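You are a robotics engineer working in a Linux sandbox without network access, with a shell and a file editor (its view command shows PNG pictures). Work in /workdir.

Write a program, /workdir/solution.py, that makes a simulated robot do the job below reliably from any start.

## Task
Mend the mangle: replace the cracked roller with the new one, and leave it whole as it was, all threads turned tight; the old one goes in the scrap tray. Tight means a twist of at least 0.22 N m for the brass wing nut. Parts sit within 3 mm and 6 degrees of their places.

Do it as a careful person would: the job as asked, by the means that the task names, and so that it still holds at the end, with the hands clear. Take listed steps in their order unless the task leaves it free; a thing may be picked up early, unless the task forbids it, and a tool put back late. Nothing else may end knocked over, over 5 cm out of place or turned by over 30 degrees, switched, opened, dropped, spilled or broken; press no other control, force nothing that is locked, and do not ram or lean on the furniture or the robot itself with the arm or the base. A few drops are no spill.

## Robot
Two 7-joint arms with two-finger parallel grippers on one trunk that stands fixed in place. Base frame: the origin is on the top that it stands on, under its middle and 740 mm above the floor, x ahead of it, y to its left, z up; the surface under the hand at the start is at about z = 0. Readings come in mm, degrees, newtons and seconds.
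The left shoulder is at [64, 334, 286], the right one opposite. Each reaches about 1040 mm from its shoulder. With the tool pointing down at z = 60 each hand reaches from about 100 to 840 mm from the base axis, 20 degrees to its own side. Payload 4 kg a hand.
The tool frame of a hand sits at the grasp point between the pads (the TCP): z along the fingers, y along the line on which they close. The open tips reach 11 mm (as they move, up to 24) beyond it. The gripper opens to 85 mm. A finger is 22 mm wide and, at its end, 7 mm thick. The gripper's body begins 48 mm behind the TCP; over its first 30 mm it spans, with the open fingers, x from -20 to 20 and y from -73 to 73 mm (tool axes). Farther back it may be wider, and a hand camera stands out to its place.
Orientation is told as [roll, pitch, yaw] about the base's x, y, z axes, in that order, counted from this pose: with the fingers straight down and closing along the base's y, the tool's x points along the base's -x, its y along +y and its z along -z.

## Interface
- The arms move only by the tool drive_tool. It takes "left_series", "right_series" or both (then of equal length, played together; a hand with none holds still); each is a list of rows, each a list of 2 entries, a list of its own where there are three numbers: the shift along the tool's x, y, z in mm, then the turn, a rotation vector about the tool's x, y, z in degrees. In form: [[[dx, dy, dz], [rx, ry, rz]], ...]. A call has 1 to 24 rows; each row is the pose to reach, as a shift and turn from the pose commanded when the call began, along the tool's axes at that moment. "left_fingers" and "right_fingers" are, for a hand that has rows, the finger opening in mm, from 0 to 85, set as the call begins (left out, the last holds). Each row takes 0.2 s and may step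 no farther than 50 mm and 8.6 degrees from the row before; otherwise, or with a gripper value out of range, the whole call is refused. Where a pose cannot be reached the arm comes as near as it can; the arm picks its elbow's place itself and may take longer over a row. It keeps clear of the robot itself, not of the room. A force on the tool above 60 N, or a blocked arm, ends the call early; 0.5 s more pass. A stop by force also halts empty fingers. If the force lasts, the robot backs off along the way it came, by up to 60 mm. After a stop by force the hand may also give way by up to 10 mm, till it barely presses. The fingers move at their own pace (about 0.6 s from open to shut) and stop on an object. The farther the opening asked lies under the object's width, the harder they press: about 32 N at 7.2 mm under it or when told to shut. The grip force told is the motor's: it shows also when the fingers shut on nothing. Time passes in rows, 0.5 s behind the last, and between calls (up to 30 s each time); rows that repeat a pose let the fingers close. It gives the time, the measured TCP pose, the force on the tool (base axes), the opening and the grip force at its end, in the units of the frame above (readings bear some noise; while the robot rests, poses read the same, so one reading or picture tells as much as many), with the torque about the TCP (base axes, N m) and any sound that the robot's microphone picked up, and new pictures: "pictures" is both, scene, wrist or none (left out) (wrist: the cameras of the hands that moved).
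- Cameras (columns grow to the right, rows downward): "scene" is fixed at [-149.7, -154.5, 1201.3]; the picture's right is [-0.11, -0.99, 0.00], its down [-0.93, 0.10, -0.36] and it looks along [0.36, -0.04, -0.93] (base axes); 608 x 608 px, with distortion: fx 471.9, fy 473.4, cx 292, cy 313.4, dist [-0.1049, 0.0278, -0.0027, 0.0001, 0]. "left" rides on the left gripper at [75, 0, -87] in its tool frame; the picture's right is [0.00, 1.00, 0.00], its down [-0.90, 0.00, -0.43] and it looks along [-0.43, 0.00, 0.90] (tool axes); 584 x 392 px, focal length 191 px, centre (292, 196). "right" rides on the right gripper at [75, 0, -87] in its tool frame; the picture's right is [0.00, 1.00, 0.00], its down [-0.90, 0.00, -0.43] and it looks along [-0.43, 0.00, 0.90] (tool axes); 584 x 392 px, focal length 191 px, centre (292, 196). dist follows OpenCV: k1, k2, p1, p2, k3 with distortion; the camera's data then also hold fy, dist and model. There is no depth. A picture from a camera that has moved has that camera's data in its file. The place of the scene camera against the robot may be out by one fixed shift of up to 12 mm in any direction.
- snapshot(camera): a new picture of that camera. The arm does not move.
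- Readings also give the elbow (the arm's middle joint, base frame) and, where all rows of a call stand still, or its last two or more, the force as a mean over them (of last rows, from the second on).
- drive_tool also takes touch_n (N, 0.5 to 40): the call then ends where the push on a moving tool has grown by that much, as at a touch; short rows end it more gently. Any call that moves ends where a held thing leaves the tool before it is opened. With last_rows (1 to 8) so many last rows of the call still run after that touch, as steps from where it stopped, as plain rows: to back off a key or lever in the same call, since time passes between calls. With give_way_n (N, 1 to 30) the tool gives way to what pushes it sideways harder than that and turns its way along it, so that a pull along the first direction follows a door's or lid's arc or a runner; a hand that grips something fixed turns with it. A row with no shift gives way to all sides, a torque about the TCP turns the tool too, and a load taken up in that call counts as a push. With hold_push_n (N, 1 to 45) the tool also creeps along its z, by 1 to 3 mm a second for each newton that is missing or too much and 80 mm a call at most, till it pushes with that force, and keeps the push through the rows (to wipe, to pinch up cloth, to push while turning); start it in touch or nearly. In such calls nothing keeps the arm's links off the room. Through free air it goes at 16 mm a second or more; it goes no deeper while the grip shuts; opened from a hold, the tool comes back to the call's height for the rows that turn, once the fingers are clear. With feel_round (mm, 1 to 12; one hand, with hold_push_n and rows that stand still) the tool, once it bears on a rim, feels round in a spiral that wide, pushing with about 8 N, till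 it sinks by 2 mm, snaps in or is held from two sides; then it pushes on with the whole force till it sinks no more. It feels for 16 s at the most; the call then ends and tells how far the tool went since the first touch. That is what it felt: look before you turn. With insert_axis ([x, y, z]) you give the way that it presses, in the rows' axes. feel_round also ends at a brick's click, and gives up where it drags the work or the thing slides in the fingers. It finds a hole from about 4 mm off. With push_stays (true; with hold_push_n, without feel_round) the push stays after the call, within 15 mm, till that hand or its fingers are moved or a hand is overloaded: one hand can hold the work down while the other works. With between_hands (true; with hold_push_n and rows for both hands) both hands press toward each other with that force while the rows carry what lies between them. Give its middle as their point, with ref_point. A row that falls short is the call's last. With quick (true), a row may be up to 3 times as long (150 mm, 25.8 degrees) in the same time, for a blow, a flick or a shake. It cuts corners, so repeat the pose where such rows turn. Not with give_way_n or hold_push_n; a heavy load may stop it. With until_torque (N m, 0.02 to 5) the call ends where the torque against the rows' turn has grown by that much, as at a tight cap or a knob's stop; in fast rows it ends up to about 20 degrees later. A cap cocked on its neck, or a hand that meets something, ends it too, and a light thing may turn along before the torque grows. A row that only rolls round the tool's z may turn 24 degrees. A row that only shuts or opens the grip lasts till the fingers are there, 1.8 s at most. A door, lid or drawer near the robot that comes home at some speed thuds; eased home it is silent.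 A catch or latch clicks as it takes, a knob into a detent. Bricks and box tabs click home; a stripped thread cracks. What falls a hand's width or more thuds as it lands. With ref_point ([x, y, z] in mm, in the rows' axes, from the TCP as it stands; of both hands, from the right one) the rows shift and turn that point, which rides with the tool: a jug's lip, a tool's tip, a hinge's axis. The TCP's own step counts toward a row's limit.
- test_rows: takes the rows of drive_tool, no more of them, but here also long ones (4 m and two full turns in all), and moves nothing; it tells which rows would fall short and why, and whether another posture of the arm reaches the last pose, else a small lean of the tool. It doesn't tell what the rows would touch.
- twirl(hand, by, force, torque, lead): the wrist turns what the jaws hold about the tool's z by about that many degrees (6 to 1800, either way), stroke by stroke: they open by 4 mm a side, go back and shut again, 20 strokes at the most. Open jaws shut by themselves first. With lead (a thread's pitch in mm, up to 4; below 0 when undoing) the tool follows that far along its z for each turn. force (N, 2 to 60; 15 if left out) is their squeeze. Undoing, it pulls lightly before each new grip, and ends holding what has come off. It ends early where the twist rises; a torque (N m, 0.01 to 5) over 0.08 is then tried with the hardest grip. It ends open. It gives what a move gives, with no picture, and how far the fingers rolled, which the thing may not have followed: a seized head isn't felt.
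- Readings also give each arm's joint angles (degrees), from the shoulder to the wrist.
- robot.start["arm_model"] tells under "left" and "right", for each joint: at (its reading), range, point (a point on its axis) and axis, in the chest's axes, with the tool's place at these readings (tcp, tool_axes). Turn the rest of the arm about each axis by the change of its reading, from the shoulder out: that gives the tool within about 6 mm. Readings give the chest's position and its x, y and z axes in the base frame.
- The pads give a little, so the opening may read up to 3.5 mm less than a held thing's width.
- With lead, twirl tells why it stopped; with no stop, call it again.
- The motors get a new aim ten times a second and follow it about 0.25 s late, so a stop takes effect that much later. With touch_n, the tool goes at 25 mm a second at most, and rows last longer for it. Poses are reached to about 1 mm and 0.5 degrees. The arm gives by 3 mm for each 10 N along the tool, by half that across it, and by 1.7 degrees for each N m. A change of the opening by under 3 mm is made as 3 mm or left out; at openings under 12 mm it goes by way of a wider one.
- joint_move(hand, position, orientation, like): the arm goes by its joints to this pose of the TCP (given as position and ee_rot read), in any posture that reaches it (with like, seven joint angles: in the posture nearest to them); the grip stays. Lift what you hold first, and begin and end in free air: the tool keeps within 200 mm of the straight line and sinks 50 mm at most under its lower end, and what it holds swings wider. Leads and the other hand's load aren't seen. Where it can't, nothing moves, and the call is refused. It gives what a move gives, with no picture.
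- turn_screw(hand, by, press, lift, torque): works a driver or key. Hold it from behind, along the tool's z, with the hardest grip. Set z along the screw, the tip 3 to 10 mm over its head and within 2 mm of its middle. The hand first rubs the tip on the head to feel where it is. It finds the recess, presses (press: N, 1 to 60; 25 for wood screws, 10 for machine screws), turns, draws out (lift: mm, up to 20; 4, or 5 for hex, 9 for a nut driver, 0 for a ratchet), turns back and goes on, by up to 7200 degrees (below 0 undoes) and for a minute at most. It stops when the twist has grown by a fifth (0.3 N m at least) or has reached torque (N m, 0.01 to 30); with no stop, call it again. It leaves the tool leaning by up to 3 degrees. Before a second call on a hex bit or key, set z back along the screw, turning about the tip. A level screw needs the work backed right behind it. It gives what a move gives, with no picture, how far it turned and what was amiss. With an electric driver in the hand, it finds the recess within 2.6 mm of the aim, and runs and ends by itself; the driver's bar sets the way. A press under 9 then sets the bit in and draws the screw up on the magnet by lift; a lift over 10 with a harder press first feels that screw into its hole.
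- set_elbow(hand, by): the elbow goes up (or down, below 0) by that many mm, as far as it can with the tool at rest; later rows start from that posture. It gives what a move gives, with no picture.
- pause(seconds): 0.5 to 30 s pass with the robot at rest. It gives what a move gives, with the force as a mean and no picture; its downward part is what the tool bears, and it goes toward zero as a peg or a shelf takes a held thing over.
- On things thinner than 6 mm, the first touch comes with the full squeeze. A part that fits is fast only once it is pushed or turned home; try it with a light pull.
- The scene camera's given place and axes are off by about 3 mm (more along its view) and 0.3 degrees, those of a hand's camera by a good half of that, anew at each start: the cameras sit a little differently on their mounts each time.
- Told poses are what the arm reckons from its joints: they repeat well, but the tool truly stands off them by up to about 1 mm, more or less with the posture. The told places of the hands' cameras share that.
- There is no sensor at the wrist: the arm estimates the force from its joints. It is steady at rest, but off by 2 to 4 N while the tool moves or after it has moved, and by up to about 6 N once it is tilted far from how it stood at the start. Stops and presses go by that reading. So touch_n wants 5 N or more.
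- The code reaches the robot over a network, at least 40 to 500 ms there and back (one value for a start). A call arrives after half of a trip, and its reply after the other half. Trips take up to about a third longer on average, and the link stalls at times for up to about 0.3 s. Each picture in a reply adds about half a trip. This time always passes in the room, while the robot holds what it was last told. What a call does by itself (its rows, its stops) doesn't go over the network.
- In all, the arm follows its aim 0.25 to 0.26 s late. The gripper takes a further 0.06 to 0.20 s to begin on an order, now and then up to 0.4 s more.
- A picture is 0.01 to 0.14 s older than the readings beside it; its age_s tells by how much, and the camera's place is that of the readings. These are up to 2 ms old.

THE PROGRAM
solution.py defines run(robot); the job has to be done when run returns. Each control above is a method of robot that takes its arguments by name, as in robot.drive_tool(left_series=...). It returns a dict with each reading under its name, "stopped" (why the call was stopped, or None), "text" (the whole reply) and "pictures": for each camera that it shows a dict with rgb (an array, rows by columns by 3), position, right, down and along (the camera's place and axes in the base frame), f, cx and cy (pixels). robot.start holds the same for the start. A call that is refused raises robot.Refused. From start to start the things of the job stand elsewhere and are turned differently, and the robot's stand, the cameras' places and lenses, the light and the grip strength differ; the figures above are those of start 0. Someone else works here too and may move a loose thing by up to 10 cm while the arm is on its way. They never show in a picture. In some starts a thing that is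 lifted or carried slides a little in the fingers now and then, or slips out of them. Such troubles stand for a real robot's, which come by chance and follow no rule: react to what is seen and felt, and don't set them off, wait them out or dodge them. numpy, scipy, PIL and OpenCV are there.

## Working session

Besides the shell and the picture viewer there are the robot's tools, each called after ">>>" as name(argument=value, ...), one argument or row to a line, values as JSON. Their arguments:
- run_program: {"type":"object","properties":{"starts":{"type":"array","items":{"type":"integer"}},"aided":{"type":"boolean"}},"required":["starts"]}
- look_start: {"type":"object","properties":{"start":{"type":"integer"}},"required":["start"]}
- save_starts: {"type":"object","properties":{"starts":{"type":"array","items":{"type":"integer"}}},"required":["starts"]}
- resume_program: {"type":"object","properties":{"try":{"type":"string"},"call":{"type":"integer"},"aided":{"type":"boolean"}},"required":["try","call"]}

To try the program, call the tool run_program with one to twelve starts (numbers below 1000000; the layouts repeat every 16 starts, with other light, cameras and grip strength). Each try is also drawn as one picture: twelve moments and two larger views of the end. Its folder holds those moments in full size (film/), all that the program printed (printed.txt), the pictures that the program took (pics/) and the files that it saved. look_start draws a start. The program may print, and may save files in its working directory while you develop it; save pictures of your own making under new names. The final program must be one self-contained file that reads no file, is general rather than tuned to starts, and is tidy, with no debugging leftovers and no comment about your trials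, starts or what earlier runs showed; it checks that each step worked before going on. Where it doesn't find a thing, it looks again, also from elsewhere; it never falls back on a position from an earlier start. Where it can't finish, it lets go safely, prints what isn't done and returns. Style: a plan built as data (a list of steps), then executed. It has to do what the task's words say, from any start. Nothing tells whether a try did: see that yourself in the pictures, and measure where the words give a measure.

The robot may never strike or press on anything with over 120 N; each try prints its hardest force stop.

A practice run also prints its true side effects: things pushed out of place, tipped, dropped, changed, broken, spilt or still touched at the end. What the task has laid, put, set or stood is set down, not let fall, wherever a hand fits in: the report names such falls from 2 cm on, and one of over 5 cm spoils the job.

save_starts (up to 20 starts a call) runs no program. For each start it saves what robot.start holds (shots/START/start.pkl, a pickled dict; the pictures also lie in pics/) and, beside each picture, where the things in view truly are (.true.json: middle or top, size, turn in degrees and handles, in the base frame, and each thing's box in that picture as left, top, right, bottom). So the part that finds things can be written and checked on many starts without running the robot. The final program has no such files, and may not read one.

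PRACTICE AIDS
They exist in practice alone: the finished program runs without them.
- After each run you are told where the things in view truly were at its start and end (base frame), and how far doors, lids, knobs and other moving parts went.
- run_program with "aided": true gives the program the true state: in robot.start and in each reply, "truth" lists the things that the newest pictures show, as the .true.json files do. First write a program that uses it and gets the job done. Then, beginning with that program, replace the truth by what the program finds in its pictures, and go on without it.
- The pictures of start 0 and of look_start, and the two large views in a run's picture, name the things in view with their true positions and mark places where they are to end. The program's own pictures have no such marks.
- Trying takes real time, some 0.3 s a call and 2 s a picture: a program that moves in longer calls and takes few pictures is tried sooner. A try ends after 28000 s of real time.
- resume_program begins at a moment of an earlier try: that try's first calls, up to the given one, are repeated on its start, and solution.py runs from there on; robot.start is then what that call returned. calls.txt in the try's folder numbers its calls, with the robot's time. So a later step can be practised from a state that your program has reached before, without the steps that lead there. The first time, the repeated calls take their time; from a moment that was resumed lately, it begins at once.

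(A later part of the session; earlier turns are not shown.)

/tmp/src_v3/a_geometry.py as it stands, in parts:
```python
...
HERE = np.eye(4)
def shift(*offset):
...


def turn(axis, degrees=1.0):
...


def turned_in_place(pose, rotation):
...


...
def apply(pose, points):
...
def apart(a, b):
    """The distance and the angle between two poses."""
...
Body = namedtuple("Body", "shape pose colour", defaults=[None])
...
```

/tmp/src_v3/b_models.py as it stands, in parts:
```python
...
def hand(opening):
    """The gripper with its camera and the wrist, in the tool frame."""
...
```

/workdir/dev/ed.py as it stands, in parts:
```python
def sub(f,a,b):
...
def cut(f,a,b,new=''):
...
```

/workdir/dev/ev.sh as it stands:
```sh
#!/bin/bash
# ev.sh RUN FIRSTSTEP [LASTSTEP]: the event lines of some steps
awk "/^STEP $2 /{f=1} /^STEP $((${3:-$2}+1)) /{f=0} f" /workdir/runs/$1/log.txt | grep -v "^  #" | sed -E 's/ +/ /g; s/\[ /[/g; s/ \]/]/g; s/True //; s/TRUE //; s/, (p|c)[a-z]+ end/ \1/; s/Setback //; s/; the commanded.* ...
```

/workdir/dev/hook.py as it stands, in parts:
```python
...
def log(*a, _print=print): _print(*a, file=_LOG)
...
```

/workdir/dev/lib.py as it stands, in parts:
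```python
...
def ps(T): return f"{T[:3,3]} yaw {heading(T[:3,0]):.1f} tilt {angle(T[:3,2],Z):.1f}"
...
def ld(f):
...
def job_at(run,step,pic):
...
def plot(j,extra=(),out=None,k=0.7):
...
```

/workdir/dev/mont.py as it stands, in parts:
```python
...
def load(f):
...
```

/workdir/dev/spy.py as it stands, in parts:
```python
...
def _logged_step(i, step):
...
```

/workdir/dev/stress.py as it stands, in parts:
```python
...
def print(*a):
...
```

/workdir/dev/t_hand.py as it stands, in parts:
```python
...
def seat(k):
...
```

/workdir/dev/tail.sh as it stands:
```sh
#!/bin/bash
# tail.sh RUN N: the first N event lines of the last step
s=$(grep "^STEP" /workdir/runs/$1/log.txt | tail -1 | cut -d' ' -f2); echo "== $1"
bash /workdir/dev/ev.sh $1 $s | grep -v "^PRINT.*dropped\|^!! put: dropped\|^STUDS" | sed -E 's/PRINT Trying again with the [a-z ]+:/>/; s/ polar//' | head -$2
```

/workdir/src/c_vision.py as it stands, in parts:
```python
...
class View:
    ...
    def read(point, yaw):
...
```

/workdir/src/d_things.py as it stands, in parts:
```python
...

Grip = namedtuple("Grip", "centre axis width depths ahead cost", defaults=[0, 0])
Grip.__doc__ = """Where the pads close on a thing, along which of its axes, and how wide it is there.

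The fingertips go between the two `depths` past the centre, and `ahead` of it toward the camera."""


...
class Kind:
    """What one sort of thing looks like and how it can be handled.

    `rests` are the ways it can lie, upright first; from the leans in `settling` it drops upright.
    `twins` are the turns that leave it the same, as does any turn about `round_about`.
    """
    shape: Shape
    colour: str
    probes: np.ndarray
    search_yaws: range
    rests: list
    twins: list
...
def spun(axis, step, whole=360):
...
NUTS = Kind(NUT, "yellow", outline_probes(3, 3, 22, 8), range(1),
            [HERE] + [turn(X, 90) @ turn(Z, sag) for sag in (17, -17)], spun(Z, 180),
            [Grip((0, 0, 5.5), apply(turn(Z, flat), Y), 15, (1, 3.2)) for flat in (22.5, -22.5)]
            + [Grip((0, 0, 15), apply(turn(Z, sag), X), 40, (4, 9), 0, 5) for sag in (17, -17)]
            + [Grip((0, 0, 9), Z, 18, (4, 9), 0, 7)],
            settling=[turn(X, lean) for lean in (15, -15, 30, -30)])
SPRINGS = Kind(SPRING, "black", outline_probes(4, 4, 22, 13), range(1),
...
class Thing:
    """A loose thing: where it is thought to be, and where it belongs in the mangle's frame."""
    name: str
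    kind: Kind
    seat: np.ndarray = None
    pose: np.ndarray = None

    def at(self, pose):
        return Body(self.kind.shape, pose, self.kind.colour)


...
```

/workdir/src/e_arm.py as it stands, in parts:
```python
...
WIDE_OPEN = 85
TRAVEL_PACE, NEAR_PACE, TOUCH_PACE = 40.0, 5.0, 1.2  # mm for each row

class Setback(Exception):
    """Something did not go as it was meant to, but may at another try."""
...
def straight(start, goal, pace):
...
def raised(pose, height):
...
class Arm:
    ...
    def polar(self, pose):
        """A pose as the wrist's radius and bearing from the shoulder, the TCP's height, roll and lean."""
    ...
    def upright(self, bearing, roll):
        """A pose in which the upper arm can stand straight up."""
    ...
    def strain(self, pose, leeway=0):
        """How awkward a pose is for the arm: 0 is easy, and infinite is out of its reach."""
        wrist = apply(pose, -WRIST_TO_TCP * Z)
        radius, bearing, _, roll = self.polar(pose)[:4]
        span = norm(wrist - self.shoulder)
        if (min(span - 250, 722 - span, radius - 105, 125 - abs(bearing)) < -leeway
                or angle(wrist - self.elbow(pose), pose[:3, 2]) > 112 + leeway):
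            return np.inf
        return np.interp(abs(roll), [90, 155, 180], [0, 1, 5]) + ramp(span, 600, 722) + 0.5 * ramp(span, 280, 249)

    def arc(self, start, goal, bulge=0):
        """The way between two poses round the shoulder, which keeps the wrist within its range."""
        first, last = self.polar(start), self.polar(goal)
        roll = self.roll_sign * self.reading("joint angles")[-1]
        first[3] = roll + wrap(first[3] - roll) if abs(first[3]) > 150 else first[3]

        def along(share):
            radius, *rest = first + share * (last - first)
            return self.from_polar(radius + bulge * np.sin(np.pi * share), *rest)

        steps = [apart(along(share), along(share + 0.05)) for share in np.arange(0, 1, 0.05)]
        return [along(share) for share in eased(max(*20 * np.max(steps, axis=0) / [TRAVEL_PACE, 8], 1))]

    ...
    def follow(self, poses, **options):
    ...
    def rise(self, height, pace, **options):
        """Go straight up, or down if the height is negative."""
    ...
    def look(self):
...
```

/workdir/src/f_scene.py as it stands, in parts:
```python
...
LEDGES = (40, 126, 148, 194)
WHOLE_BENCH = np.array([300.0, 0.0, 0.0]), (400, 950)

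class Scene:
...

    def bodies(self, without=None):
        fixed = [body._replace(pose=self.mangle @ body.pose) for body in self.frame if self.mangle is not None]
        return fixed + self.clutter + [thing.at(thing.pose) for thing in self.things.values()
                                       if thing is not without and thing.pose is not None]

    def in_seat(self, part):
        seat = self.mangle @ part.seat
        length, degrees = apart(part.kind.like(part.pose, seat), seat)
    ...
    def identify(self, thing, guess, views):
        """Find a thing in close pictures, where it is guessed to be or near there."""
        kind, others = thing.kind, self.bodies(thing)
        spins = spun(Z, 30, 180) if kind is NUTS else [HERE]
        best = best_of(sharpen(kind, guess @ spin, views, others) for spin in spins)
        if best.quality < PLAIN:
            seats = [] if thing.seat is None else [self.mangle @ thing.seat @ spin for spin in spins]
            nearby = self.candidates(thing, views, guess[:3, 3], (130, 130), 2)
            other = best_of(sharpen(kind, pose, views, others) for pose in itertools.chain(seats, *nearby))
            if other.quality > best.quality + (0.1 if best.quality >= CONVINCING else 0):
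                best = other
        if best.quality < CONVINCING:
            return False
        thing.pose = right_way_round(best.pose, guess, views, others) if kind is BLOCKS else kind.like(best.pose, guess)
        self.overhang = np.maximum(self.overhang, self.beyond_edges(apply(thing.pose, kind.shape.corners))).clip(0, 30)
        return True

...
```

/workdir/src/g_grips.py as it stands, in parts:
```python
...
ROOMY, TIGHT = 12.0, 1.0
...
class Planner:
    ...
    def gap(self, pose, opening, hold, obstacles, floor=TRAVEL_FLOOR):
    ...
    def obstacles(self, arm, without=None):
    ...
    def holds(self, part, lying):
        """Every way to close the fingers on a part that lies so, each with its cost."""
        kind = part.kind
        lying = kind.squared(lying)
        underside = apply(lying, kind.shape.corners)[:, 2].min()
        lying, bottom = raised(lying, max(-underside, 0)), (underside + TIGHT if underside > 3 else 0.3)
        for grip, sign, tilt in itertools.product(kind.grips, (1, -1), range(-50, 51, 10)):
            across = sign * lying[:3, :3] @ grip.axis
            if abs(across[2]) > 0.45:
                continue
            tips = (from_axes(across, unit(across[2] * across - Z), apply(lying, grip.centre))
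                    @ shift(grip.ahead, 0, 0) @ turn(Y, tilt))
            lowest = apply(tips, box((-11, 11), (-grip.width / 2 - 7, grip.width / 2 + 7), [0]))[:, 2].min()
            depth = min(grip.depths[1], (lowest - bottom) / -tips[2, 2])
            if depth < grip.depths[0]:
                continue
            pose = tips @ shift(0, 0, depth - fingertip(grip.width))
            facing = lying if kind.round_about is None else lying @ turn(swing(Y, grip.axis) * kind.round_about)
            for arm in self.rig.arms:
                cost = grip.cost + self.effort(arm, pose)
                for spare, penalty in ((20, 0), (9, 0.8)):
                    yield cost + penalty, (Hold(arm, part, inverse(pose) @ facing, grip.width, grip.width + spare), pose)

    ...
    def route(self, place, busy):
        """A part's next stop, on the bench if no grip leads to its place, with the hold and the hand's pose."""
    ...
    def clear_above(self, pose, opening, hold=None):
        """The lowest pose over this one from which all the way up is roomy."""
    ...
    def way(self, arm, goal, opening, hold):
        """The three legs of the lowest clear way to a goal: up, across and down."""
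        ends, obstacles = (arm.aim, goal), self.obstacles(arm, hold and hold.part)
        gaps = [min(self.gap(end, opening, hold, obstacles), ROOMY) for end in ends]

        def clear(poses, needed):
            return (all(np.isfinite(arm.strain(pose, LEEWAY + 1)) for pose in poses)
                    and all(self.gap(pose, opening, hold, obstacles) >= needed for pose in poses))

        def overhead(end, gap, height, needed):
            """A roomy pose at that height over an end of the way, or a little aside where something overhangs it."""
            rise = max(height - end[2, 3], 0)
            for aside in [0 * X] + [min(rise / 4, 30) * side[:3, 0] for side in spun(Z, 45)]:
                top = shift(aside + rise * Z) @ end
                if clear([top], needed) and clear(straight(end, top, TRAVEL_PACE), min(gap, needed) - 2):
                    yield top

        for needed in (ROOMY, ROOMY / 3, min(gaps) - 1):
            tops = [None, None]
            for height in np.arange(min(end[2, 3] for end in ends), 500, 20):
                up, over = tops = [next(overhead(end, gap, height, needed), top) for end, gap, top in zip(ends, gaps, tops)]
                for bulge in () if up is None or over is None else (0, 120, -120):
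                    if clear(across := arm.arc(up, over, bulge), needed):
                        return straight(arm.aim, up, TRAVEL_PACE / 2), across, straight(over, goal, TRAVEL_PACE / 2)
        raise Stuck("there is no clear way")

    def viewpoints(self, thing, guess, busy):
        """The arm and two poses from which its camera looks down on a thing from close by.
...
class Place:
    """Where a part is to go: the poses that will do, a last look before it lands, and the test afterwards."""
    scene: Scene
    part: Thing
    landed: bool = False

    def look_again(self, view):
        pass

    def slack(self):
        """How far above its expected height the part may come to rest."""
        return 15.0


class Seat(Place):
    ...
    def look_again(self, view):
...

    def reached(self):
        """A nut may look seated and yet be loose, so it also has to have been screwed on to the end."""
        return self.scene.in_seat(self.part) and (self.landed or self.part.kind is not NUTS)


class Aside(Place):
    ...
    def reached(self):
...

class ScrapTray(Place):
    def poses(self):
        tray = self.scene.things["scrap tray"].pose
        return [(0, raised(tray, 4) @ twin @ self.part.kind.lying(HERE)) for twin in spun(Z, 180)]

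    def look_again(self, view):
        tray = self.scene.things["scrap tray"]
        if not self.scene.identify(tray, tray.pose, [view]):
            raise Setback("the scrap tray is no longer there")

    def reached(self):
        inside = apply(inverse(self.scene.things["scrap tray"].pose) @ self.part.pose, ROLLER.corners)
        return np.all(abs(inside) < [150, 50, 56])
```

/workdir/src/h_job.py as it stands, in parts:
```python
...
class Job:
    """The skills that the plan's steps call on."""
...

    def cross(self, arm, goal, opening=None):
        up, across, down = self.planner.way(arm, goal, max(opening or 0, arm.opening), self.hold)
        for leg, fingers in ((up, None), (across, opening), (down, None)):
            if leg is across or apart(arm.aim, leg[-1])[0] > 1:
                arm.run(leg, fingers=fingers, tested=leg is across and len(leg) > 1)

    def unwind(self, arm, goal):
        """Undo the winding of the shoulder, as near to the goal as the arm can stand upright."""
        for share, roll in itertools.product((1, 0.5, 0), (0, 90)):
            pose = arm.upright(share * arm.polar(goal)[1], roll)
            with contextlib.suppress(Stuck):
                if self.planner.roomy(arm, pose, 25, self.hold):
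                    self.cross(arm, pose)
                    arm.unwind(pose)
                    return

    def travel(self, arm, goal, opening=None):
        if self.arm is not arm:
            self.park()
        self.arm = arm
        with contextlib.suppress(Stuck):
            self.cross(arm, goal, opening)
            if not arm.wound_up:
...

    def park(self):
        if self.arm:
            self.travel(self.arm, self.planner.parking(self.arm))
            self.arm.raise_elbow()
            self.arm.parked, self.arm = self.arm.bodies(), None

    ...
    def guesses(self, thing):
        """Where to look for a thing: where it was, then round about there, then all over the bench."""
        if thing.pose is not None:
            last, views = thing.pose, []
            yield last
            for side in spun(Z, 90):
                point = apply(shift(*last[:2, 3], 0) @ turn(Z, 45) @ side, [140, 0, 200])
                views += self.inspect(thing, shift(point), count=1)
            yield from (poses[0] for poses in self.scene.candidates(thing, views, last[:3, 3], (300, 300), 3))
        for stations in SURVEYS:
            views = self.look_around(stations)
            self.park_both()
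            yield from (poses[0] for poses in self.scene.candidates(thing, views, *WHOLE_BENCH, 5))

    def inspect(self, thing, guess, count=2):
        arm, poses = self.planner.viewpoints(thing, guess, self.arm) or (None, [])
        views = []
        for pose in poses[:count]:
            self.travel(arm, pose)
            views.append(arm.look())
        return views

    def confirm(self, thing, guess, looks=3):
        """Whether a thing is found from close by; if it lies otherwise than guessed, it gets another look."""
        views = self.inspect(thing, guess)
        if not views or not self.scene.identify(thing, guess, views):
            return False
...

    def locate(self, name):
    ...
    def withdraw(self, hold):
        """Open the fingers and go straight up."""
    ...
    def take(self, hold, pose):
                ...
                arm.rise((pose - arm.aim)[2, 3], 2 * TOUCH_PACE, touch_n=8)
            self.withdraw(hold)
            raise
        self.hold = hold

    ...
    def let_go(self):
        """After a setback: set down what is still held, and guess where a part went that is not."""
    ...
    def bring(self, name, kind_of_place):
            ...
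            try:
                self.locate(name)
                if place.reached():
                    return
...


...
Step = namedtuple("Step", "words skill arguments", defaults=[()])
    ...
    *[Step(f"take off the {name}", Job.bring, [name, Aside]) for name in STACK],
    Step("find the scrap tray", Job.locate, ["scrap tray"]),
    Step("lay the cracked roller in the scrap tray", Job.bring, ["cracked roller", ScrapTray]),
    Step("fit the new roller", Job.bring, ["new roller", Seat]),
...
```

```bash
cd /workdir; grep -n "PIC" runs/025_start3/log.txt | awk -F'#' '{split($2,a," "); if (a[1]>=603 && a[1]<=613) print}'; cat > /tmp/e1.py <<'E'
exec(open('/workdir/dev/lib.py').read())
import re
def last_pic(run, call):
    L=[(int(a),b) for a,b in re.findall(r'#(\d+) PIC (v\d+)',open(f'/workdir/runs/{run}/log.txt').read()) if int(a)<=call]; return L[-1][1]
run='025_start3'; j=job_at(run,16,last_pic(run,607)); S=j.scene; P=j.planner
part=S.things['spring, plain end']; v=ld(run+'/'+last_pic(run,611)); part.pose=v.state['poses'][part.name]
print(ps(part.pose), ps(S.mangle))
stop,hold,pose=P.route(Seat(S,part),j.arm); arm=hold.arm
print(arm.side, pose[:3,3], arm.polar(pose), 'aim',arm.polar(arm.aim))
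goal=P.clear_above(pose,hold.opening); ob=P.obstacles(arm)
print('goal',goal[:3,3])
for h in range(0,500,30):
    p=raised(goal,h); print(h, round(P.gap(p,85,None,ob),1), round(P.gap(p,hold.opening,None,ob),1), arm.strain(p,5))
plot(j,[Body(hand(hold.opening),pose)],'/tmp/p.png')
E
python /tmp/e1.py; bash dev/tail.sh 025_start1 14
```

```text
715:  #604 PIC v090 left picture<look<inspect
718:  #607 PIC v091 left picture<look<inspect
725:  #610 PIC v092 left picture<look<inspect
728:  #613 PIC v093 left picture<look<inspect
[  44.3  -249.59   10.5 ] yaw 64.5 tilt 90.0 [ 245.23 -300.03    0.  ] yaw 89.9 tilt 0.0
== 025_start1
STEP 7 take off the spring c #297 t476.9 cpu45
!! locate: Stuck there is no clear way
> there is no clear way
!! locate: Stuck there is no clear way
> there is no clear way
!! locate: Stuck there is no clear way
> there is no clear way
!! locate: Stuck there is no clear way
> there is no clear way
!! locate: Stuck there is no clear way
> there is no clear way
!! locate: Stuck there is no clear way
> there is no clear way
!! locate: Stuck there is no clear wayTraceback (most recent call last):
  File "/tmp/e1.py", line 8, in <module>
    stop,hold,pose=P.route(Seat(S,part),j.arm); arm=hold.arm
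                   ~~~~~~~^^^^^^^^^^^^^^^^^^^^
  File "/workdir/src/g_grips.py", line 148, in route
    raise Setback("no grip reaches it")
Setback: no grip reaches it
```

View /tmp/p.png

```text
The path /tmp/p.png does not exist. Please provide a valid path.
```

```bash
cd /workdir; sed -n 715,728p runs/025_start3/log.txt | cut -c1-220; cat >> dev/lib.py <<'E'
import re
def last_pic(run, call):
    L=[(int(a),b) for a,b in re.findall(r'#(\d+) PIC (v\d+)',open(f'/workdir/runs/{run}/log.txt').read()) if int(a)<=call]; return L[-1][1]
def parked(j,run,step):
    d=pickle.load(open(f'/workdir/runs/{run}/step{step}.pkl','rb'))
    for a,Pp in zip(j.rig.arms,d['parked']): a.parked=[b._replace(pose=p) for b,p in zip(a.parked,Pp)]
E
cat > /tmp/e1.py <<'E'
exec(open('/workdir/dev/lib.py').read())
run='025_start3'; j=job_at(run,16,last_pic(run,607)); S=j.scene; P=j.planner; parked(j,run,16)
part=S.things['spring, plain end']; v=ld(run+'/'+last_pic(run,611)); part.pose=v.state['poses'][part.name]
print(ps(part.pose), ps(S.mangle))
stop,hold,pose=P.route(Seat(S,part),j.arm); arm=hold.arm
print(arm.side, pose[:3,3], arm.polar(pose), 'aim',arm.polar(arm.aim))
goal=P.clear_above(pose,hold.opening); ob=P.obstacles(arm)
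print('goal',goal[:3,3])
for h in range(0,400,40):
    p=raised(goal,h); print(h, round(P.gap(p,85,None,ob),1), round(P.gap(p,hold.opening,None,ob),1), arm.strain(p,5))
L=j.arm; print(L.side, L.polar(L.aim)); ob=P.obstacles(L)
for h in range(0,400,40):
    p=raised(L.aim,h); print(h, round(P.gap(p,L.opening,None,ob),1), L.strain(p,5))
plot(j,[Body(hand(hold.opening),pose), L.bodies()[-1]],'/tmp/p.png')
E
python /tmp/e1.py
```

```text
  #604 PIC v090 left picture<look<inspect
  #605 test left cross<_dropping<travel every row is in reach
  #606 drive l cross<_dropping<travel n3 t1054.7 p[-67.2,-284.0,95.7] r[0.1,24.8,179.9] F[-0.9,-0.4,-0.4] Tz0.1 w65.3 g0.2 q[100,66,-38,48,55,90,-131] ez457 
  #607 PIC v091 left picture<look<inspect
ID spring, plain end True q0.46 max0.47 n12 [  44.3 -249.6   10.5] yaw 64.5 tilt 90.0 TRUE err [-0.7  0.4  0.5] yaw -35.0 tilt 90
TAKE spring, plain end right w21 [  53.5 -236.4   24. ] polar [315.3  65.8  24.  -10.8   9.3  49.1] #607
!! take: Stuck there is no clear way
PRINT Trying again with the spring, plain end: there is no clear way
  #608 test left cross<_dropping<travel every row is in reach
  #609 drive l cross<_dropping<travel n3 t1064.4 p[-94.4,-217.2,82.9] r[0.1,24.8,180.0] F[-0.4,-0.5,0.0] Tz0.11 w65.3 g0.1 q[100,62,-42,64,56,87,-144] ez484 
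  #610 PIC v092 left picture<look<inspect
  #611 test left cross<_dropping<travel every row is in reach
  #612 drive l cross<_dropping<travel n3 t1066.2 p[-67.1,-282.6,95.2] r[0.1,24.8,179.9] F[-0.5,1.4,-0.7] Tz0.14 w65.3 g0.0 q[100,67,-40,48,56,91,-132] ez455 
  #613 PIC v093 left picture<look<inspect
[  44.3  -249.59   10.5 ] yaw 64.5 tilt 90.0 [ 245.23 -300.03    0.  ] yaw 89.9 tilt 0.0
right [  53.53 -236.39   24.02] [315.28  65.81  24.02 -10.78   9.35  49.12] aim [200.72 -70.14 450.     0.04   0.1    0.1 ]
goal [  53.53 -236.39   76.02]
0 9.2 8.6 0.0
40 9.2 8.6 0.0
80 9.2 8.6 0.0
120 9.2 8.6 0.0
160 9.2 8.6 0.0
200 9.2 8.6 0.0
240 9.2 8.6 0.0
280 9.2 8.6 0.0
320 9.2 8.6 inf
360 9.2 8.6 inf
left [ 664.84 -112.72   95.7   112.6    22.93    9.44]
0 17.7 0.9291918297074409
40 17.7 0.9828319117073043
80 17.7 1.0551006654703903
120 17.7 1.1452915072277103
160 30.0 1.2525717111515002
200 30.0 1.3477060974883148
240 30.0 inf
280 30.0 inf
320 30.0 inf
360 30.0 inf
```

```bash
cd /workdir; cp -r src /tmp/src_v4; cat dev/fuzz.py; cat dev/mock.py
```

```text
"""python dev/fuzz.py SEED N [name]: plans the recovery of randomly fallen parts."""
import sys; sys.path.insert(0,'/workdir/dev')
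from t_plan import *
def plan_to(S,pl,part,P,busy,n=4):
    out=[]
    for _ in range(n):
        vp=pl.viewpoints(part,part.pose,busy)
        if not vp: return out+['NOVIEW']
        try: stop,h,T=pl.route(P(S,part),vp[0])
        except Setback: return out+['NOGRIP']
        a=busy=h.arm; cost,L=pl.landing(h,stop.poses())
        a.aim=pl.clear_above(T,h.width,h); G=pl.clear_above(L,h.width,h)
        try: pl.way(a,G,h.width,h)
        except Setback: return out+['NOWAY']
        out.append(f"{a.side[0]}{h.width}:{angle(T[:3,2],-Z):.0f}>{angle(L[:3,2],-Z):.0f}")
        part.pose=L@h.inside; a.aim=G
        if isinstance(stop,Aside) and part.kind.settling and 5<angle(part.pose[:3,2],Z)<60: part.pose=shift(*part.pose[:2,3],0)@turn(Z,heading(part.pose[:,0]))@part.kind.lying(HERE)
        if isinstance(stop,P): return out
    return out+['LOOP']
def states(s):
    f=f'/tmp/states{s}.pkl'
    if not os.path.exists(f):
        rig,S,pl=setup(s); L=[]
        for st in PLAN[:-2]:
            if st.skill is Job.bring:
                n,P=st.arguments
                if P is not Aside: L.append((n,P.__name__,{k:t.pose for k,t in S.things.items()}))
                plan_to(S,pl,S.things[n],P,None)
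        pickle.dump(L,open(f,'wb'))
    return pickle.load(open(f,'rb'))
def case(i,key=''):
    rng=np.random.default_rng(i); s=int(rng.choice([0,1,2,3,4,5,7,8,9,11,14,15])); L=[x for x in states(s) if key in x[0]]; n,P,poses=L[rng.integers(len(L))]
    rig,S,pl=setup(s)
    for k,p in poses.items(): S.things[k].pose=p
    part=S.things[n]; a,b=part.pose[:3,3],(S.mangle@part.seat)[:3,3]; moved=rng.random()<.4
    for _ in range(2000):
        if moved: c=a+rng.uniform(40,100)*turn(Z,rng.uniform(0,360))[:3,0]; r=0; R=turn(Z,heading(part.pose[:,0])+rng.uniform(-30,30))
        else: c=a+(b-a)*rng.random()+rng.normal(0,50,3); r=rng.integers(len(part.kind.rests)); R=turn(Z,rng.uniform(0,360))@part.kind.rests[r]
        T=shift(c[0],c[1],0)@part.kind.lying(R); pts=apply(T,part.kind.shape.skin)
        if distance(S.bodies(part)+S.trunk,pts).min()>(8 if moved else 1) and S.lookup(S.top,pts).all(): break
    else: return None
    part.pose=T; return s,S,pl,part,globals()[P],moved,r
if __name__=='__main__':
    bad=0; N=int(sys.argv[2])
    for i in range(int(sys.argv[1]),int(sys.argv[1])+N):
        c=case(i,sys.argv[3] if len(sys.argv)>3 else '')
        if not c: continue
        s,S,pl,part,P,moved,r=c; T=part.pose; t=time.time(); o=plan_to(S,pl,part,P,None); bad+=o[-1].isupper()
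        if o[-1].isupper() or len(o)>2 or time.time()-t>40 or len(sys.argv)>4: print(i,f'L{s}',part.name[:7],'moved' if moved else f'rest{r}',(inverse(S.mangle)@T)[:2,3].round(),T[:2,3].round(),round(heading(T[:,0])),*o,f'{time.time()-t:.0f}s',flush=True)
    print('bad',bad,'of',N)
"""python dev/mock.py LAYOUT [slip chance]: runs solution.py's logic on a kinematic stand-in with perfect vision."""
import sys,os,pickle,random
os.environ['OPENBLAS_NUM_THREADS']='1'
s=int(sys.argv[1]); slip=float(sys.argv[2]) if len(sys.argv)>2 else 0
os.makedirs(f'/tmp/mock{s}',exist_ok=True); os.chdir(f'/tmp/mock{s}'); random.seed(s)
exec(compile(open('/workdir/solution.py').read(),'/workdir/solution.py','exec'))
P=pickle.load(open(f'/workdir/runs/011_start{s}/v001.pkl','rb')); P['rgb']=cv2.imdecode(P['rgb'],1)
def fit(b,pose,*a): return Fit(pose,.7,100)
def _sight(k,pose,*a): return Sighting(.7,pose)
if '_S' not in globals(): sight=_sight
D=pickle.load(open(f'/tmp/scene{s}.pkl','rb'))
def fm(S,v):
    S.mangle=D[0]
    for n,p in D[1].items(): S.things[n].pose=p
    return True
def mb(S,v): S.clutter=[Body(LEAFLET_STAND if c is None else Shape([c]),p) for c,p in D[2]]; S.walls,S.bare,S.top=D[3:]
Scene.find_mangle=fm; Scene.map_bench=mb; Scene.find_leaflet=lambda *a:0; Scene.candidates=lambda S,t,*a:[[t.pose]]
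def up(name):
    f=sys._getframe()
    while f:
        if f.f_code.co_name==name: return f.f_locals
        f=f.f_back
class R:
    class Refused(Exception): pass
    start=P['readings']; rd=dict(start); n=0
    def snapshot(s,camera): return {'pictures':{camera:P}}
    def test_rows(s,**k): return {'text':'','left hand would fall short':random.random()<slip,'right hand would fall short':random.random()<slip}
    def set_elbow(s,**k): return dict(s.rd,stopped=None,text='')
    def joint_move(s,hand,position,orientation,like): s.rd[hand+'_position']=position; s.rd[hand+'_ee_rot']=orientation; return dict(s.rd,stopped=None,text='')
    def drive_tool(s,**k):
        side='left' if 'left_series' in k else 'right'; rd=s.rd; s.n+=1
        T=shift(rd[side+'_position']); T[:3,:3]=Rotation.from_euler('xyz',rd[side+'_ee_rot'],degrees=True).as_matrix(); T=T0=T@FINGERS_DOWN; stop=None
        rows=k[side+'_series']; assert 1<=len(rows)<=24,len(rows)
        for d,r in rows:
            N=T0@shift(d)@turn(r); l,a=apart(T,N); assert l<=50 and a<=(24 if norm(np.array(r[:2]))<1e-6 else 8.6),(l,a); T=N; rd['clock']=round(rd['clock']+max(.2,l/25*('touch_n' in k)),1)
            if (L:=up('lower')) and T[2,3]<L['pose'][2,3]: stop='touch'; break
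        rd['clock']+=.7; tq=0
        if (L:=up('on')) and L['self'].nut[2]<=NUT_Z+.01: tq=.6*bool(up('tighten')); stop='torque' if 'until_torque' in k else None
        if side+'_fingers' in k: rd[side+'_grip_width']=k[side+'_fingers'] or (up('shut')['self'].width if up('shut') else 0)
        elif (up('hover') or up('take')) and not up('off') and random.random()<slip: rd[side+'_grip_width']=0; stop='left the tool'
        rd[side+'_position']=T[:3,3].round(1).tolist(); rd[side+'_ee_rot']=Rotation.from_matrix((T@FINGERS_DOWN)[:3,:3]).as_euler('xyz',degrees=True).round(1).tolist()
        a=[a for a in up('drive')['self'].rig.arms if a.side==side][0]; rd[side+'_elbow']=a.elbow(T).tolist(); rd[side+'_joint angles']=[0]*6+[a.roll_sign*a.polar(T)[3]]
        rd[side+'_ft_torque']=[0,0,tq]
        return dict(rd,stopped=stop,text='')
r=R(); run(r); print(r.n,'calls',round(r.rd['clock']),'s')
```

```bash
cd /workdir; cat dev/drops.py; ls runs | sed 's/_.*//' | uniq -c | awk '$1>5' | tr '\n' ' '; echo; grep -h "left the tool\|leaves the tool\|has left" runs/018*/log.txt runs/022*/log.txt runs/011*/log.txt | awk '{print $1,$3,$4,$5,$7}' | cut -c1-120
```

```text
import re,sys,glob,numpy as np
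for run in sorted(glob.glob(f'/workdir/runs/{sys.argv[1]}_*')):
    L=open(run+'/log.txt').read().split('\n'); out=[]
    for i,l in enumerate(L):
        if m:=re.match(r'DROP (.*) at \[(.*)\]',l):
            p=np.array(m[2].split(),float); q=None; n=0
            for k in L[i+1:]:
                if k.startswith(('TAKE','STEP')): break
                if k.startswith('ID '+m[1]): n+=1
                if r:=re.match(r'ID '+m[1]+r' True .*?\[(.*?)\] yaw \S+ tilt (\S+)',k): q=np.array(r[1].split(),float); t=float(r[2])
            nm=m[1].replace('wing ','')[:3]
            out.append(f"{nm} z{p[2]:.0f} "+(f"LOST{p[:2].round()}" if q is None else f"d{np.linalg.norm((q-p)[:2]):.0f} t{t:.0f}"+(f" Z{q[2]:.0f}" if q[2]>30 else '')+(f" n{n}" if n>2 else '')))
    print(run.split('start')[1],'; '.join(out))
      6 010      12 011      12 013      12 014      12 018      12 022      12 025 
#425 r cross<travel<hover n7 p[193.7,-59.1,254.1]
!! Setback stopped in 7
#468 r take<bring<skill n12 p[189.9,143.0,91.3]
!! Setback stopped in 12
#323 r take<bring<skill n20 p[195.4,-68.1,231.8]
!! Setback stopped in 16
#404 r take<bring<skill n21 p[194.4,-190.3,175.7]
!! Setback stopped in 9
#584 r cross<travel<hover n24 p[325.9,-692.0,228.6]
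!! Setback stopped in 5
#650 r take<bring<skill n13 p[369.7,-391.2,54.2]
!! Setback stopped in 7
#361 r cross<travel<hover n9 p[279.7,-689.7,89.0]
!! Setback stopped in 9
#697 l take<bring<skill n13 p[69.5,-149.2,68.9]
!! Setback stopped in 10
#358 r cross<travel<hover n17 p[390.8,-427.4,243.9]
!! Setback stopped in 5
#606 r cross<travel<hover n18 p[395.0,-466.0,98.6]
!! Setback stopped in 16
#112 l cross<travel<hover n15 p[274.8,-176.3,218.8]
!! Setback stopped in 5
#191 r cross<travel<hover n21 p[390.7,-431.8,193.4]
!! Setback stopped in 16
#274 r cross<travel<hover n16 p[413.7,-347.2,155.2]
!! Setback stopped in 10
#359 r cross<travel<hover n16 p[384.9,-481.1,242.2]
!! Setback stopped in 5
#564 r cross<travel<hover n22 p[6.8,-870.9,98.7]
!! Setback stopped in 1
#355 r take<bring<skill n20 p[194.8,-344.3,208.9]
!! Setback stopped in 12
```

```bash
cd /workdir; grep -H "^ID wing.*True" runs/*/log.txt | grep -v "tilt [0-9]\.[0-9] " | grep -v "tilt [0-9]\.[0-9]$" | sed -E 's/runs.//; s/.log.txt:ID wing nut,//; s/ +/ /g' | cut -c1-150 | head -30; bash dev/tail.sh 025_start2 30
```

```text
014_start2 plain end True q0.41 max0.48 n22 [228.2 292. 156. ] yaw 87.9 tilt 90.0 TRUE err [ -6.4 0.6 -48. ] yaw -90.0 tilt 0
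014_start2 plain end True q0.53 max0.53 n22 [227.4 291.6 157.4] yaw 87.5 tilt 84.9 TRUE err [ -7.1 0.5 -45.7] yaw -90.0 tilt 0
014_start2 plain end True q0.39 max0.44 n22 [227.6 290. 157.4] yaw 90.1 tilt 84.9 TRUE err [ -6.9 -1.1 -45.7] yaw -90.0 tilt 0
014_start2 plain end True q0.44 max0.44 n22 [227.3 289.6 157.4] yaw 90.8 tilt 84.9 TRUE err [ -7.2 -1.3 -45.7] yaw -90.0 tilt 0
014_start2 plain end True q0.39 max0.43 n22 [227.4 291.1 157.4] yaw 82.5 tilt 84.9 TRUE err [ -7.1 -0.1 -45.7] yaw -90.0 tilt 0
014_start2 plain end True q0.4 max0.45 n22 [227.6 296.5 159.4] yaw -79.5 tilt 84.9 TRUE err [ -6.9 5.3 -43.6] yaw -90.0 tilt 0
014_start2 plain end True q0.39 max0.44 n22 [227.2 295.3 159.4] yaw 81.6 tilt 84.9 TRUE err [ -7.3 4. -43.6] yaw -90.0 tilt 0
014_start2 plain end True q0.42 max0.42 n22 [227.4 295.3 159.4] yaw 81.8 tilt 84.9 TRUE err [ -7.2 4.1 -43.6] yaw -90.0 tilt 0
014_start8 crank end True q0.27 max0.5 n22 [ 339.5 -487.9 6.3] yaw 72.9 tilt 90.3 TRUE err [-0.5 2.2 -1.8] yaw -108.0 tilt 90
014_start8 crank end True q0.49 max0.52 n17 [ 339.3 -488. 6.3] yaw 72.1 tilt 89.0 TRUE err [-0.7 2.3 -1.5] yaw -108.0 tilt 90
014_start8 crank end True q0.5 max0.52 n17 [ 339.2 -487.9 5.5] yaw 72.3 tilt 87.7 TRUE err [-0.7 2.4 -2.1] yaw -108.0 tilt 90
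014_start8 crank end True q0.49 max0.49 n17 [ 339.1 -488.3 5.8] yaw 72.7 tilt 85.7 TRUE err [-0.8 2. -1.5] yaw -108.0 tilt 90
014_start8 crank end True q0.5 max0.52 n17 [ 339.4 -488.1 6.5] yaw 72.3 tilt 87.8 TRUE err [-0.6 2.2 -1.1] yaw -108.0 tilt 90
014_start8 crank end True q0.53 max0.53 n17 [ 339.2 -488.2 6.5] yaw 72.3 tilt 87.8 TRUE err [-0.8 2.1 -1.1] yaw -108.0 tilt 90
014_start8 crank end True q0.52 max0.53 n17 [ 339.3 -488. 6.4] yaw 72.2 tilt 88.6 TRUE err [-0.7 2.2 -1.4] yaw -108.0 tilt 90
016_start8 crank end True q0.51 max0.53 n17 [ 339.3 -488.1 5.8] yaw 72.2 tilt 87.8 TRUE err [-0.7 2.2 -1.8] yaw -108.0 tilt 90
016_start8 crank end True q0.51 max0.51 n17 [ 339.3 -488.3 5.7] yaw 71.9 tilt 87.8 TRUE err [-0.6 2.1 -1.9] yaw -108.0 tilt 90
016_start8 crank end True q0.54 max0.55 n17 [ 339.5 -488.3 5.8] yaw 72.0 tilt 87.5 TRUE err [-0.4 2.1 -1.8] yaw -108.0 tilt 90
016_start8 crank end True q0.51 max0.52 n17 [ 339.2 -487.9 5.7] yaw 72.2 tilt 87.0 TRUE err [-0.8 2.4 -1.7] yaw -108.0 tilt 90
016_start8 crank end True q0.46 max0.52 n17 [ 339.7 -488.6 7.8] yaw 72.3 tilt 88.4 TRUE err [-0.2 1.7 0.1] yaw -108.0 tilt 90
016_start8 crank end True q0.5 max0.54 n17 [ 339.1 -488.1 6.1] yaw 72.2 tilt 87.5 TRUE err [-0.8 2.2 -1.5] yaw -108.0 tilt 90
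016_start8 crank end True q0.51 max0.52 n17 [ 339.1 -488.5 6.1] yaw 71.8 tilt 87.8 TRUE err [-0.9 1.9 -1.5] yaw -108.0 tilt 90
016_start8 crank end True q0.52 max0.54 n17 [ 339.4 -488.2 6.4] yaw 72.2 tilt 87.2 TRUE err [-0.6 2.1 -1. ] yaw -108.0 tilt 90
017_start8 crank end True q0.51 max0.55 n22 [ 339.2 -488.1 5.6] yaw 72.2 tilt 87.9 TRUE err [-0.7 2.2 -2. ] yaw -108.0 tilt 90
022_start31 crank end True q0.0 max0.56 n17 [ 471.2 -428.3 6.2] yaw 127.1 tilt 87.8 
022_start33 plain end True q0.0 max0.6 n22 [ 261.9 -142.6 1.6] yaw 153.6 tilt 20.6 
022_start33 plain end True q0.64 max0.65 n6 [ 261.5 -144.3 4.8] yaw 153.9 tilt 22.3 
025_start10 plain end True q0.0 max0.44 n17 [ 508.3 -263. 8. ] yaw 36.1 tilt 90.0 TRUE err [ 0.5 0.5 -0. ] yaw -143.0 tilt 90
025_start10 plain end True q0.59 max0.6 n6 [ 507.3 -263.6 8.9] yaw 37.2 tilt 90.2 TRUE err [-0.4 0. 0.8] yaw -143.0 tilt 90
025_start2 plain end True q0.0 max0.66 n22 [422.6 186.1 8. ] yaw -179.5 tilt 90.0 TRUE err [ 0.7 -0.4 -0. ] yaw 1.0 tilt 90
== 025_start2
STEP 19 refit the wing nut p #847 t1493.9 cpu133
ID wing nut p q0.66 max0.67 n6 [468.9 202.8 0.9] yaw 153.8 tilt 0.5 err [0.9 -0.3 0.4] yaw -26.0 tilt 0
TAKE wing nut p left w15 [468.7 202.6 27.3] [426.9 -17.6 27.3 -31.1 0.4 -0.3] #855
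PUT wing nut p Seat #860
DROP wing nut p at [493.3 211.8 148.2]
ID wing nut p q0.0 max0.66 n22 [422.6 186.1 8.] yaw -179.5 tilt 90.0 err [0.7 -0.4 -0.] yaw 1.0 tilt 90
ID wing nut p q0.54 max0.57 n17 [422.6 185.5 6.9] yaw -179.1 tilt 84.9 err [0.9 -0.9 -0.2] yaw 1.0 tilt 90
TAKE wing nut p left w40 [422.2 167.6 25.7] [407.4 -32.1 25.7 -55.1 10.3 2.7] #877
!! take: the fingers shut to 15 mm, not 40 mm
> the fingers shut to 15 mm, not 40 mm
ID wing nut p q0.08 max0.61 n6 [407.2 179.2 7.6] yaw -156.9 tilt 89.4 err [1.3 0.6 -0.3] yaw 23.0 tilt 90
TAKE wing nut p right w40 [413.7 162.5 25.] [570.5 50.3 25. -116.9 8. -6.4] #889
!! take: the fingers shut to 15 mm, not 40 mm
> the fingers shut to 15 mm, not 40 mm
ID wing nut p q0.51 max0.51 n17 [400.9 162.7 12.6] yaw -129.6 tilt 117.9 err [0. -0.2 0.7] yaw 50.0 tilt 121
> no grip reaches it
ID wing nut p q0.51 max0.51 n22 [401. 162.7 12.6] yaw -129.9 tilt 117.9 err [0.2 -0.2 0.7] yaw 50.0 tilt 121
> no grip reaches it
ID wing nut p q0.48 max0.49 n17 [400.9 162.8 11.8] yaw -130.0 tilt 117.5 err [0.1 -0.1 -0.1] yaw 50.0 tilt 121
> no grip reaches it
ID wing nut p q0.48 max0.5 n17 [400.7 162.2 12.2] yaw -130.2 tilt 117.8 err [-0.2 -0.7 0.3] yaw 50.0 tilt 121
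> no grip reaches it
ID wing nut p q0.49 max0.52 n17 [401.5 162.5 13.3] yaw -130.3 tilt 117.9 err [0.6 -0.5 1.3] yaw 50.0 tilt 121
> no grip reaches it
ID wing nut p q0.48 max0.5 n17 [401. 162.5 11.1] yaw -129.8 tilt 117.0 err [0.1 -0.6 -0.7] yaw 50.0 tilt 121
> no grip reaches it
ID wing nut p q0.49 max0.49 n22 [401.2 162.6 11.6] yaw -129.9 tilt 117.4 err [0.2 -0.6 -0.2] yaw 50.0 tilt 121
> no grip reaches it
ID wing nut p q0.47 max0.5 n22 [401.2 162.7 11.7] yaw -129.7 tilt 116.8 err [0.3 -0.5 -0.1] yaw 50.0 tilt 121
> no grip reaches it
```

```bash
cd /workdir; diff -rq src /tmp/src_v4; cat > /tmp/ed1.py <<'E'
exec(open('/workdir/dev/ed.py').read())
D,E_,F,G,H='src/d_things.py','src/e_arm.py','src/f_scene.py','src/g_grips.py','src/h_job.py'
# nut
sub(D,'''Grip = namedtuple("Grip", "centre axis width depths ahead cost", defaults=[0, 0])''','''Grip = namedtuple("Grip", "centre axis width depths ahead cost tilt", defaults=[0, 0, 50])''')
sub(D,'''The fingertips go between the two `depths` past the centre, and `ahead` of it toward the camera."""''','''The fingertips go between the two `depths` past the centre, and `ahead` of it toward the camera.
The hand may `tilt` so far about that axis."""''')
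sub(D,'''            [HERE] + [turn(X, 90) @ turn(Z, sag) for sag in (17, -17)], spun(Z, 180),''','''            [HERE, turn(X, 90) @ turn(Z, 17), turn(X, 90) @ turn(Z, -17), turn(X, 120)], spun(Z, 180),''')
sub(D,'''Grip((0, 0, 15), apply(turn(Z, sag), X), 40, (4, 9), 0, 5) for sag in (17, -17)]''','''Grip((0, 0, 15), apply(turn(Z, sag), X), 40, (2, 11), 0, 5, 0) for sag in range(-24, 25, 4)]''')
sub(D,'''for lean in (15, -15, 30, -30)])''','''for lean in (15, -15, 30, -30, 80, -80)])''')
sub(D,'''from the leans in `settling` it drops upright.''','''from the leans in `settling` it drops into one of them.''')
sub(D,'''    """A loose thing: where it is thought to be, and where it belongs in the mangle's frame."""''','''    """A loose thing: where it belongs in the mangle's frame, where it is thought to be, and whether it has fallen."""''')
sub(D,'''    pose: np.ndarray = None

''','''    pose: np.ndarray = None
    astray: bool = False

''')
sub(G,'''            if abs(across[2]) > 0.45:''','''            if abs(across[2]) > 0.45 or abs(tilt) > grip.tilt:''')
# reach
sub(E_,'''radius - 105, 125 - abs(bearing)) < -leeway''','''radius - 105, 112 - abs(bearing - 12 * self.outward)) < -leeway''')
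sub(E_,'''def arc(self, start, goal, bulge=0):''','''def arc(self, start, goal, bulge=0, pace=TRAVEL_PACE):''')
sub(E_,'''/ [TRAVEL_PACE, 8], 1))]''','''/ [pace, 8], 1))]''')
sub(F,'''(400, 950)''','''(400, 1050)''')
# astray
sub(F,'''    def bodies(self, without=None):
        fixed = [body._replace(pose=self.mangle @ body.pose) for body in self.frame if self.mangle is not None]
        return fixed + self.clutter + [thing.at(thing.pose) for thing in self.things.values()
                                       if thing is not without and thing.pose is not None]
''','''    def bodies(self, without=None):
        """All that is known to be there; a part that has gone astray may also have fallen into its seat."""
        fixed = [body._replace(pose=self.mangle @ body.pose) for body in self.frame if self.mangle is not None]
        loose = [thing for thing in self.things.values() if thing is not without and thing.pose is not None]
        return (fixed + self.clutter + [thing.at(thing.pose) for thing in loose]
                + [thing.at(self.mangle @ thing.seat) for thing in loose if thing.astray])
''')
sub(F,'''        self.overhang = np.maximum(''','''        thing.astray = False
        self.overhang = np.maximum(''')
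# way
sub(G,'''            for aside in [0 * X] + [min(rise / 4, 30) * side[:3, 0] for side in spun(Z, 45)]:
''','''            for aside in [0 * X] + [far * side[:3, 0] for far in (min(rise / 4, 30), rise / 2) for side in spun(Z, 45)]:
''')
sub(G,'''        gaps = [min(self.gap(end, opening, hold, obstacles), ROOMY) for end in ends]
''','''        gaps = [min(self.gap(end, opening, hold, obstacles), ROOMY) for end in ends]
        pace = GENTLE_PACE if hold else TRAVEL_PACE
''')
sub(G,'''                    if clear(across := arm.arc(up, over, bulge), needed):
                        return straight(arm.aim, up, TRAVEL_PACE / 2), across, straight(over, goal, TRAVEL_PACE / 2)
''','''                    if clear(across := arm.arc(up, over, bulge, pace), needed):
                        return straight(arm.aim, up, GENTLE_PACE), across, straight(over, goal, GENTLE_PACE)
''')
sub(E_,'''TRAVEL_PACE, NEAR_PACE, TOUCH_PACE = 40.0, 5.0, 1.2''','''TRAVEL_PACE, GENTLE_PACE, NEAR_PACE, TOUCH_PACE = 40.0, 20.0, 5.0, 1.2''')
# tray
cut(G,'''    def look_again(self, view):
        tray = ''','''    def reached(self):
        inside''')
sub(G,'''class ScrapTray(Place):
''','''class ScrapTray(Place):
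    landmarks = ["scrap tray"]

''')
sub(G,'''    landed: bool = False

''','''    landed: bool = False
    landmarks = []

''')
sub(H,'''    Step("find the scrap tray", Job.locate, ["scrap tray"]),
''','')
sub(H,'''                self.locate(name)
                if place.reached''','''                for sought in (*place.landmarks, name):
                    self.locate(sought)
                if place.reached''')
# travel
cut(H,'''    def cross(self, arm''','''    def unwind(self, arm''','''    def cross(self, arm, goal, opening=None):
        """Go by the lowest clear way; while a part is astray, the hand feels its way."""
        up, across, down = self.planner.way(arm, goal, max(opening or 0, arm.opening), self.hold)
        guard = {"touch_n": 18} if any(thing.astray for thing in self.scene.things.values()) else {}
        for leg, fingers in ((up, None), (across, opening), (down, None)):
            if leg is across or apart(arm.aim, leg[-1])[0] > 1:
                if stopped := arm.follow(leg, fingers=fingers, tested=leg is across and len(leg) > 1, **guard):
                    arm.rise(30, NEAR_PACE, touch_n=18)
                    raise Setback(stopped)

''')
cut(H,'''        with contextlib.suppress(Stuck):
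            self.cross(arm, goal, opening)
            if not''','''    def park(self):''','''        try:
            with contextlib.suppress(Stuck):
                self.cross(arm, goal, opening)
                if not arm.wound_up:
                    return
            self.unwind(arm, goal)
            self.cross(arm, goal, opening)
        except Setback:
            self.planner.failures.append((arm, goal))
            raise

''')
sub(H,'''            yield last
''','''            yield last
            if thing.astray:
                yield self.scene.mangle @ thing.seat
''')
sub(H,'''where it was, then round about there,''','''where it was, in its seat, round about where it was,''')
cut(H,'''    def inspect(self''','''    def confirm(self''','''    def look_from(self, arm, pose):
        self.travel(arm, pose)
        return arm.look()

    def inspect(self, thing, guess, count=2):
        """Close pictures of where a thing may be, or none if no camera gets there."""
        for _ in range(3):
            arm, poses = self.planner.viewpoints(thing, guess, self.arm) or (None, [])
            with contextlib.suppress(Setback):
                return [self.look_from(arm, pose) for pose in poses[:count]]
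        return []

''')
sub(H,'''            self.withdraw(hold)

    def bring''','''            hold.part.astray = True
            self.withdraw(hold)

    def bring''')
E
python /tmp/ed1.py && python dev/build.py hook spy && (python dev/mock.py 0 | tail -3; python dev/mock.py 2 0.02 | tail -8); cat dev/build.py
```

```text
1875 lines
The mangle is mended.
524 calls 1123 s
Trying again with the block, plain end: left the tool
The mangle is mended.
547 calls 1161 s
import glob,sys
s=''.join(open(f).read() for f in sorted(glob.glob('/workdir/src/*.py'))).rstrip()+'\n'
for f in sys.argv[1:]: s+='\n\n'+open('/workdir/dev/'+f+'.py').read()
compile(s,'solution.py','exec'); open('/workdir/solution.py','w').write(s); print(s.count('\n'),'lines')
```

```bash
cd /workdir; grep -n "PIC" runs/025_start2/log.txt | awk -F'#' '{split($2,a," "); if (a[1]>=868 && a[1]<=905) print}' | cut -c1-40; cat > dev/rep.py <<'E'
import random as _rnd
class Upright(Aside):
    def poses(self): return [(c, p) for c, p in Aside.poses(self) if p[2, 2] > 0.99]
    def reached(self): return Aside.reached(self) and self.part.pose[2, 2] > 0.9
def _topple(j, name):
    part = j.scene.things[name]
    stop, hold, pose = j.planner.route(Aside(j.scene, part), j.arm); j.take(hold, pose); a = hold.arm
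    T = shift(430, 150, _rnd.uniform(60, 90)) @ shift(-a.aim[:3, 3]) @ a.aim
    j.travel(a, T); x = (T @ hold.inside)[:3, 0]
    R = max((turned_in_place(T, turn(x, s * _rnd.uniform(42, 52))) for s in (1, -1)), key=lambda p: j.planner.gap(p, 15, None, j.planner.obstacles(a, part), 0) - 100 * np.isinf(a.strain(p)))
    a.run(straight(a.aim, R, 10), touch_n=15); a.fingers(40); log('DROP', name, 'at', R[:3, 3]); a.fingers(0); j.let_go()
Job._topple = _topple
_n = "wing nut, plain end"
PLAN = [_logged_step(30 + i, Step("topple", _topple, [_n]) if i % 2 else Step("right", Job.bring, [_n, Upright])) for i in range(13)]
E
python dev/mkres.py 025_start2 19 19 v120 rep
```

```text
1043:  #868 PIC v128 left picture<look<i
1046:  #871 PIC v129 left picture<look<i
1050:  #874 PIC v130 left picture<look<i
1053:  #877 PIC v131 left picture<look<i
1066:  #886 PIC v132 left picture<look<i
1069:  #889 PIC v133 left picture<look<i
1087:  #903 PIC v134 right picture<look<
1897 lines
resume at call 769
```

```bash
cd /workdir; python dev/mkres.py 025_start2 19 19 v131 rep
```

```text
1897 lines
resume at call 877
```

>>> resume_program(
  try="025_start2",
  call=877,
  aided=true,
)

```text
start 2: the program ran to its end; ended at 1869 s after 178 calls; force stops 0; side effects: none; picture: runs/026_start2/film.png
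truly, at the start (base frame, mm): new roller middle [81.0, 142.0, 23.0], turned -153.0 degrees; pressure bar middle [245.0, 150.0, 186.0], turned -90.0 degrees; bearing block middle [245.0, 281.0, 137.0], turned 90.0 degrees; bearing block middle [245.0, 20.0, 137.0], turned -90.0 degrees; brass wing nut middle [245.0, 291.0, 204.0], turned -90.0 degrees; brass wing nut middle [245.0, 9.0, 204.0], turned -90.0 degrees; cracked roller middle [245.0, 150.0, 126.0], turned -90.0 degrees; mangle scrap top [170.0, -210.0, 4.0], turned -90.0 degrees; table mangle crank middle [245.0, 118.0, 74.0], turned to 0.0 degrees (shut 0.0, open 360.0)
truly, at the end (base frame, mm): new roller middle [67.0, 167.0, 22.0], turned -153.0 degrees; pressure bar middle [186.0, 680.0, 8.0], turned 31.0 degrees; bearing block middle [239.0, 283.0, 137.0], turned 59.0 degrees; coil spring middle [566.0, 184.0, 15.0], turned -36.0 degrees; bearing block middle [411.0, -176.0, 11.0], turned -135.0 degrees; coil spring middle [428.0, 9.0, 15.0], turned -173.0 degrees; brass wing nut middle [505.0, 309.0, 8.0], turned -165.0 degrees; brass wing nut middle [413.0, -64.0, 11.0], turned -120.0 degrees; cracked roller middle [460.0, 201.0, 23.0], turned -68.0 degrees; mangle scrap top [176.0, -217.0, 4.0], turned -92.0 degrees
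truly, parts that move: table mangle crank turns from 0 (shut) to 360 (open) degrees: 0 at the start, 0 to 2.6 on the way, 2 at the end
Trying again with the wing nut, plain end: the fingers shut to 15 mm, not 40 mm
Trying again with the wing nut, plain end: it came to rest 41 mm too high
Trying again with the wing nut, plain end: no grip reaches it
Trying again with the wing nut, plain end: no grip reaches it
Trying again with the wing nut, plain end: no grip reaches it
Trying again with the wing nut, plain end: no grip reaches it
Trying again with the wing nut, plain end: no grip reaches it
Trying again with the wing nut, plain end: no grip reaches it
Trying again with the wing nut, plain end: no grip reaches it
Trying again with the wing nut, plain end: no grip reaches it
Trying again with the wing nut, plain end: no grip reaches it
Trying again with the wing nut, plain end: no grip reaches it
Stopped: the wing nut, plain end could not be brought to its place. Not done: right; topple; right; topple; right; topple; right; topple; right; topple; right
```

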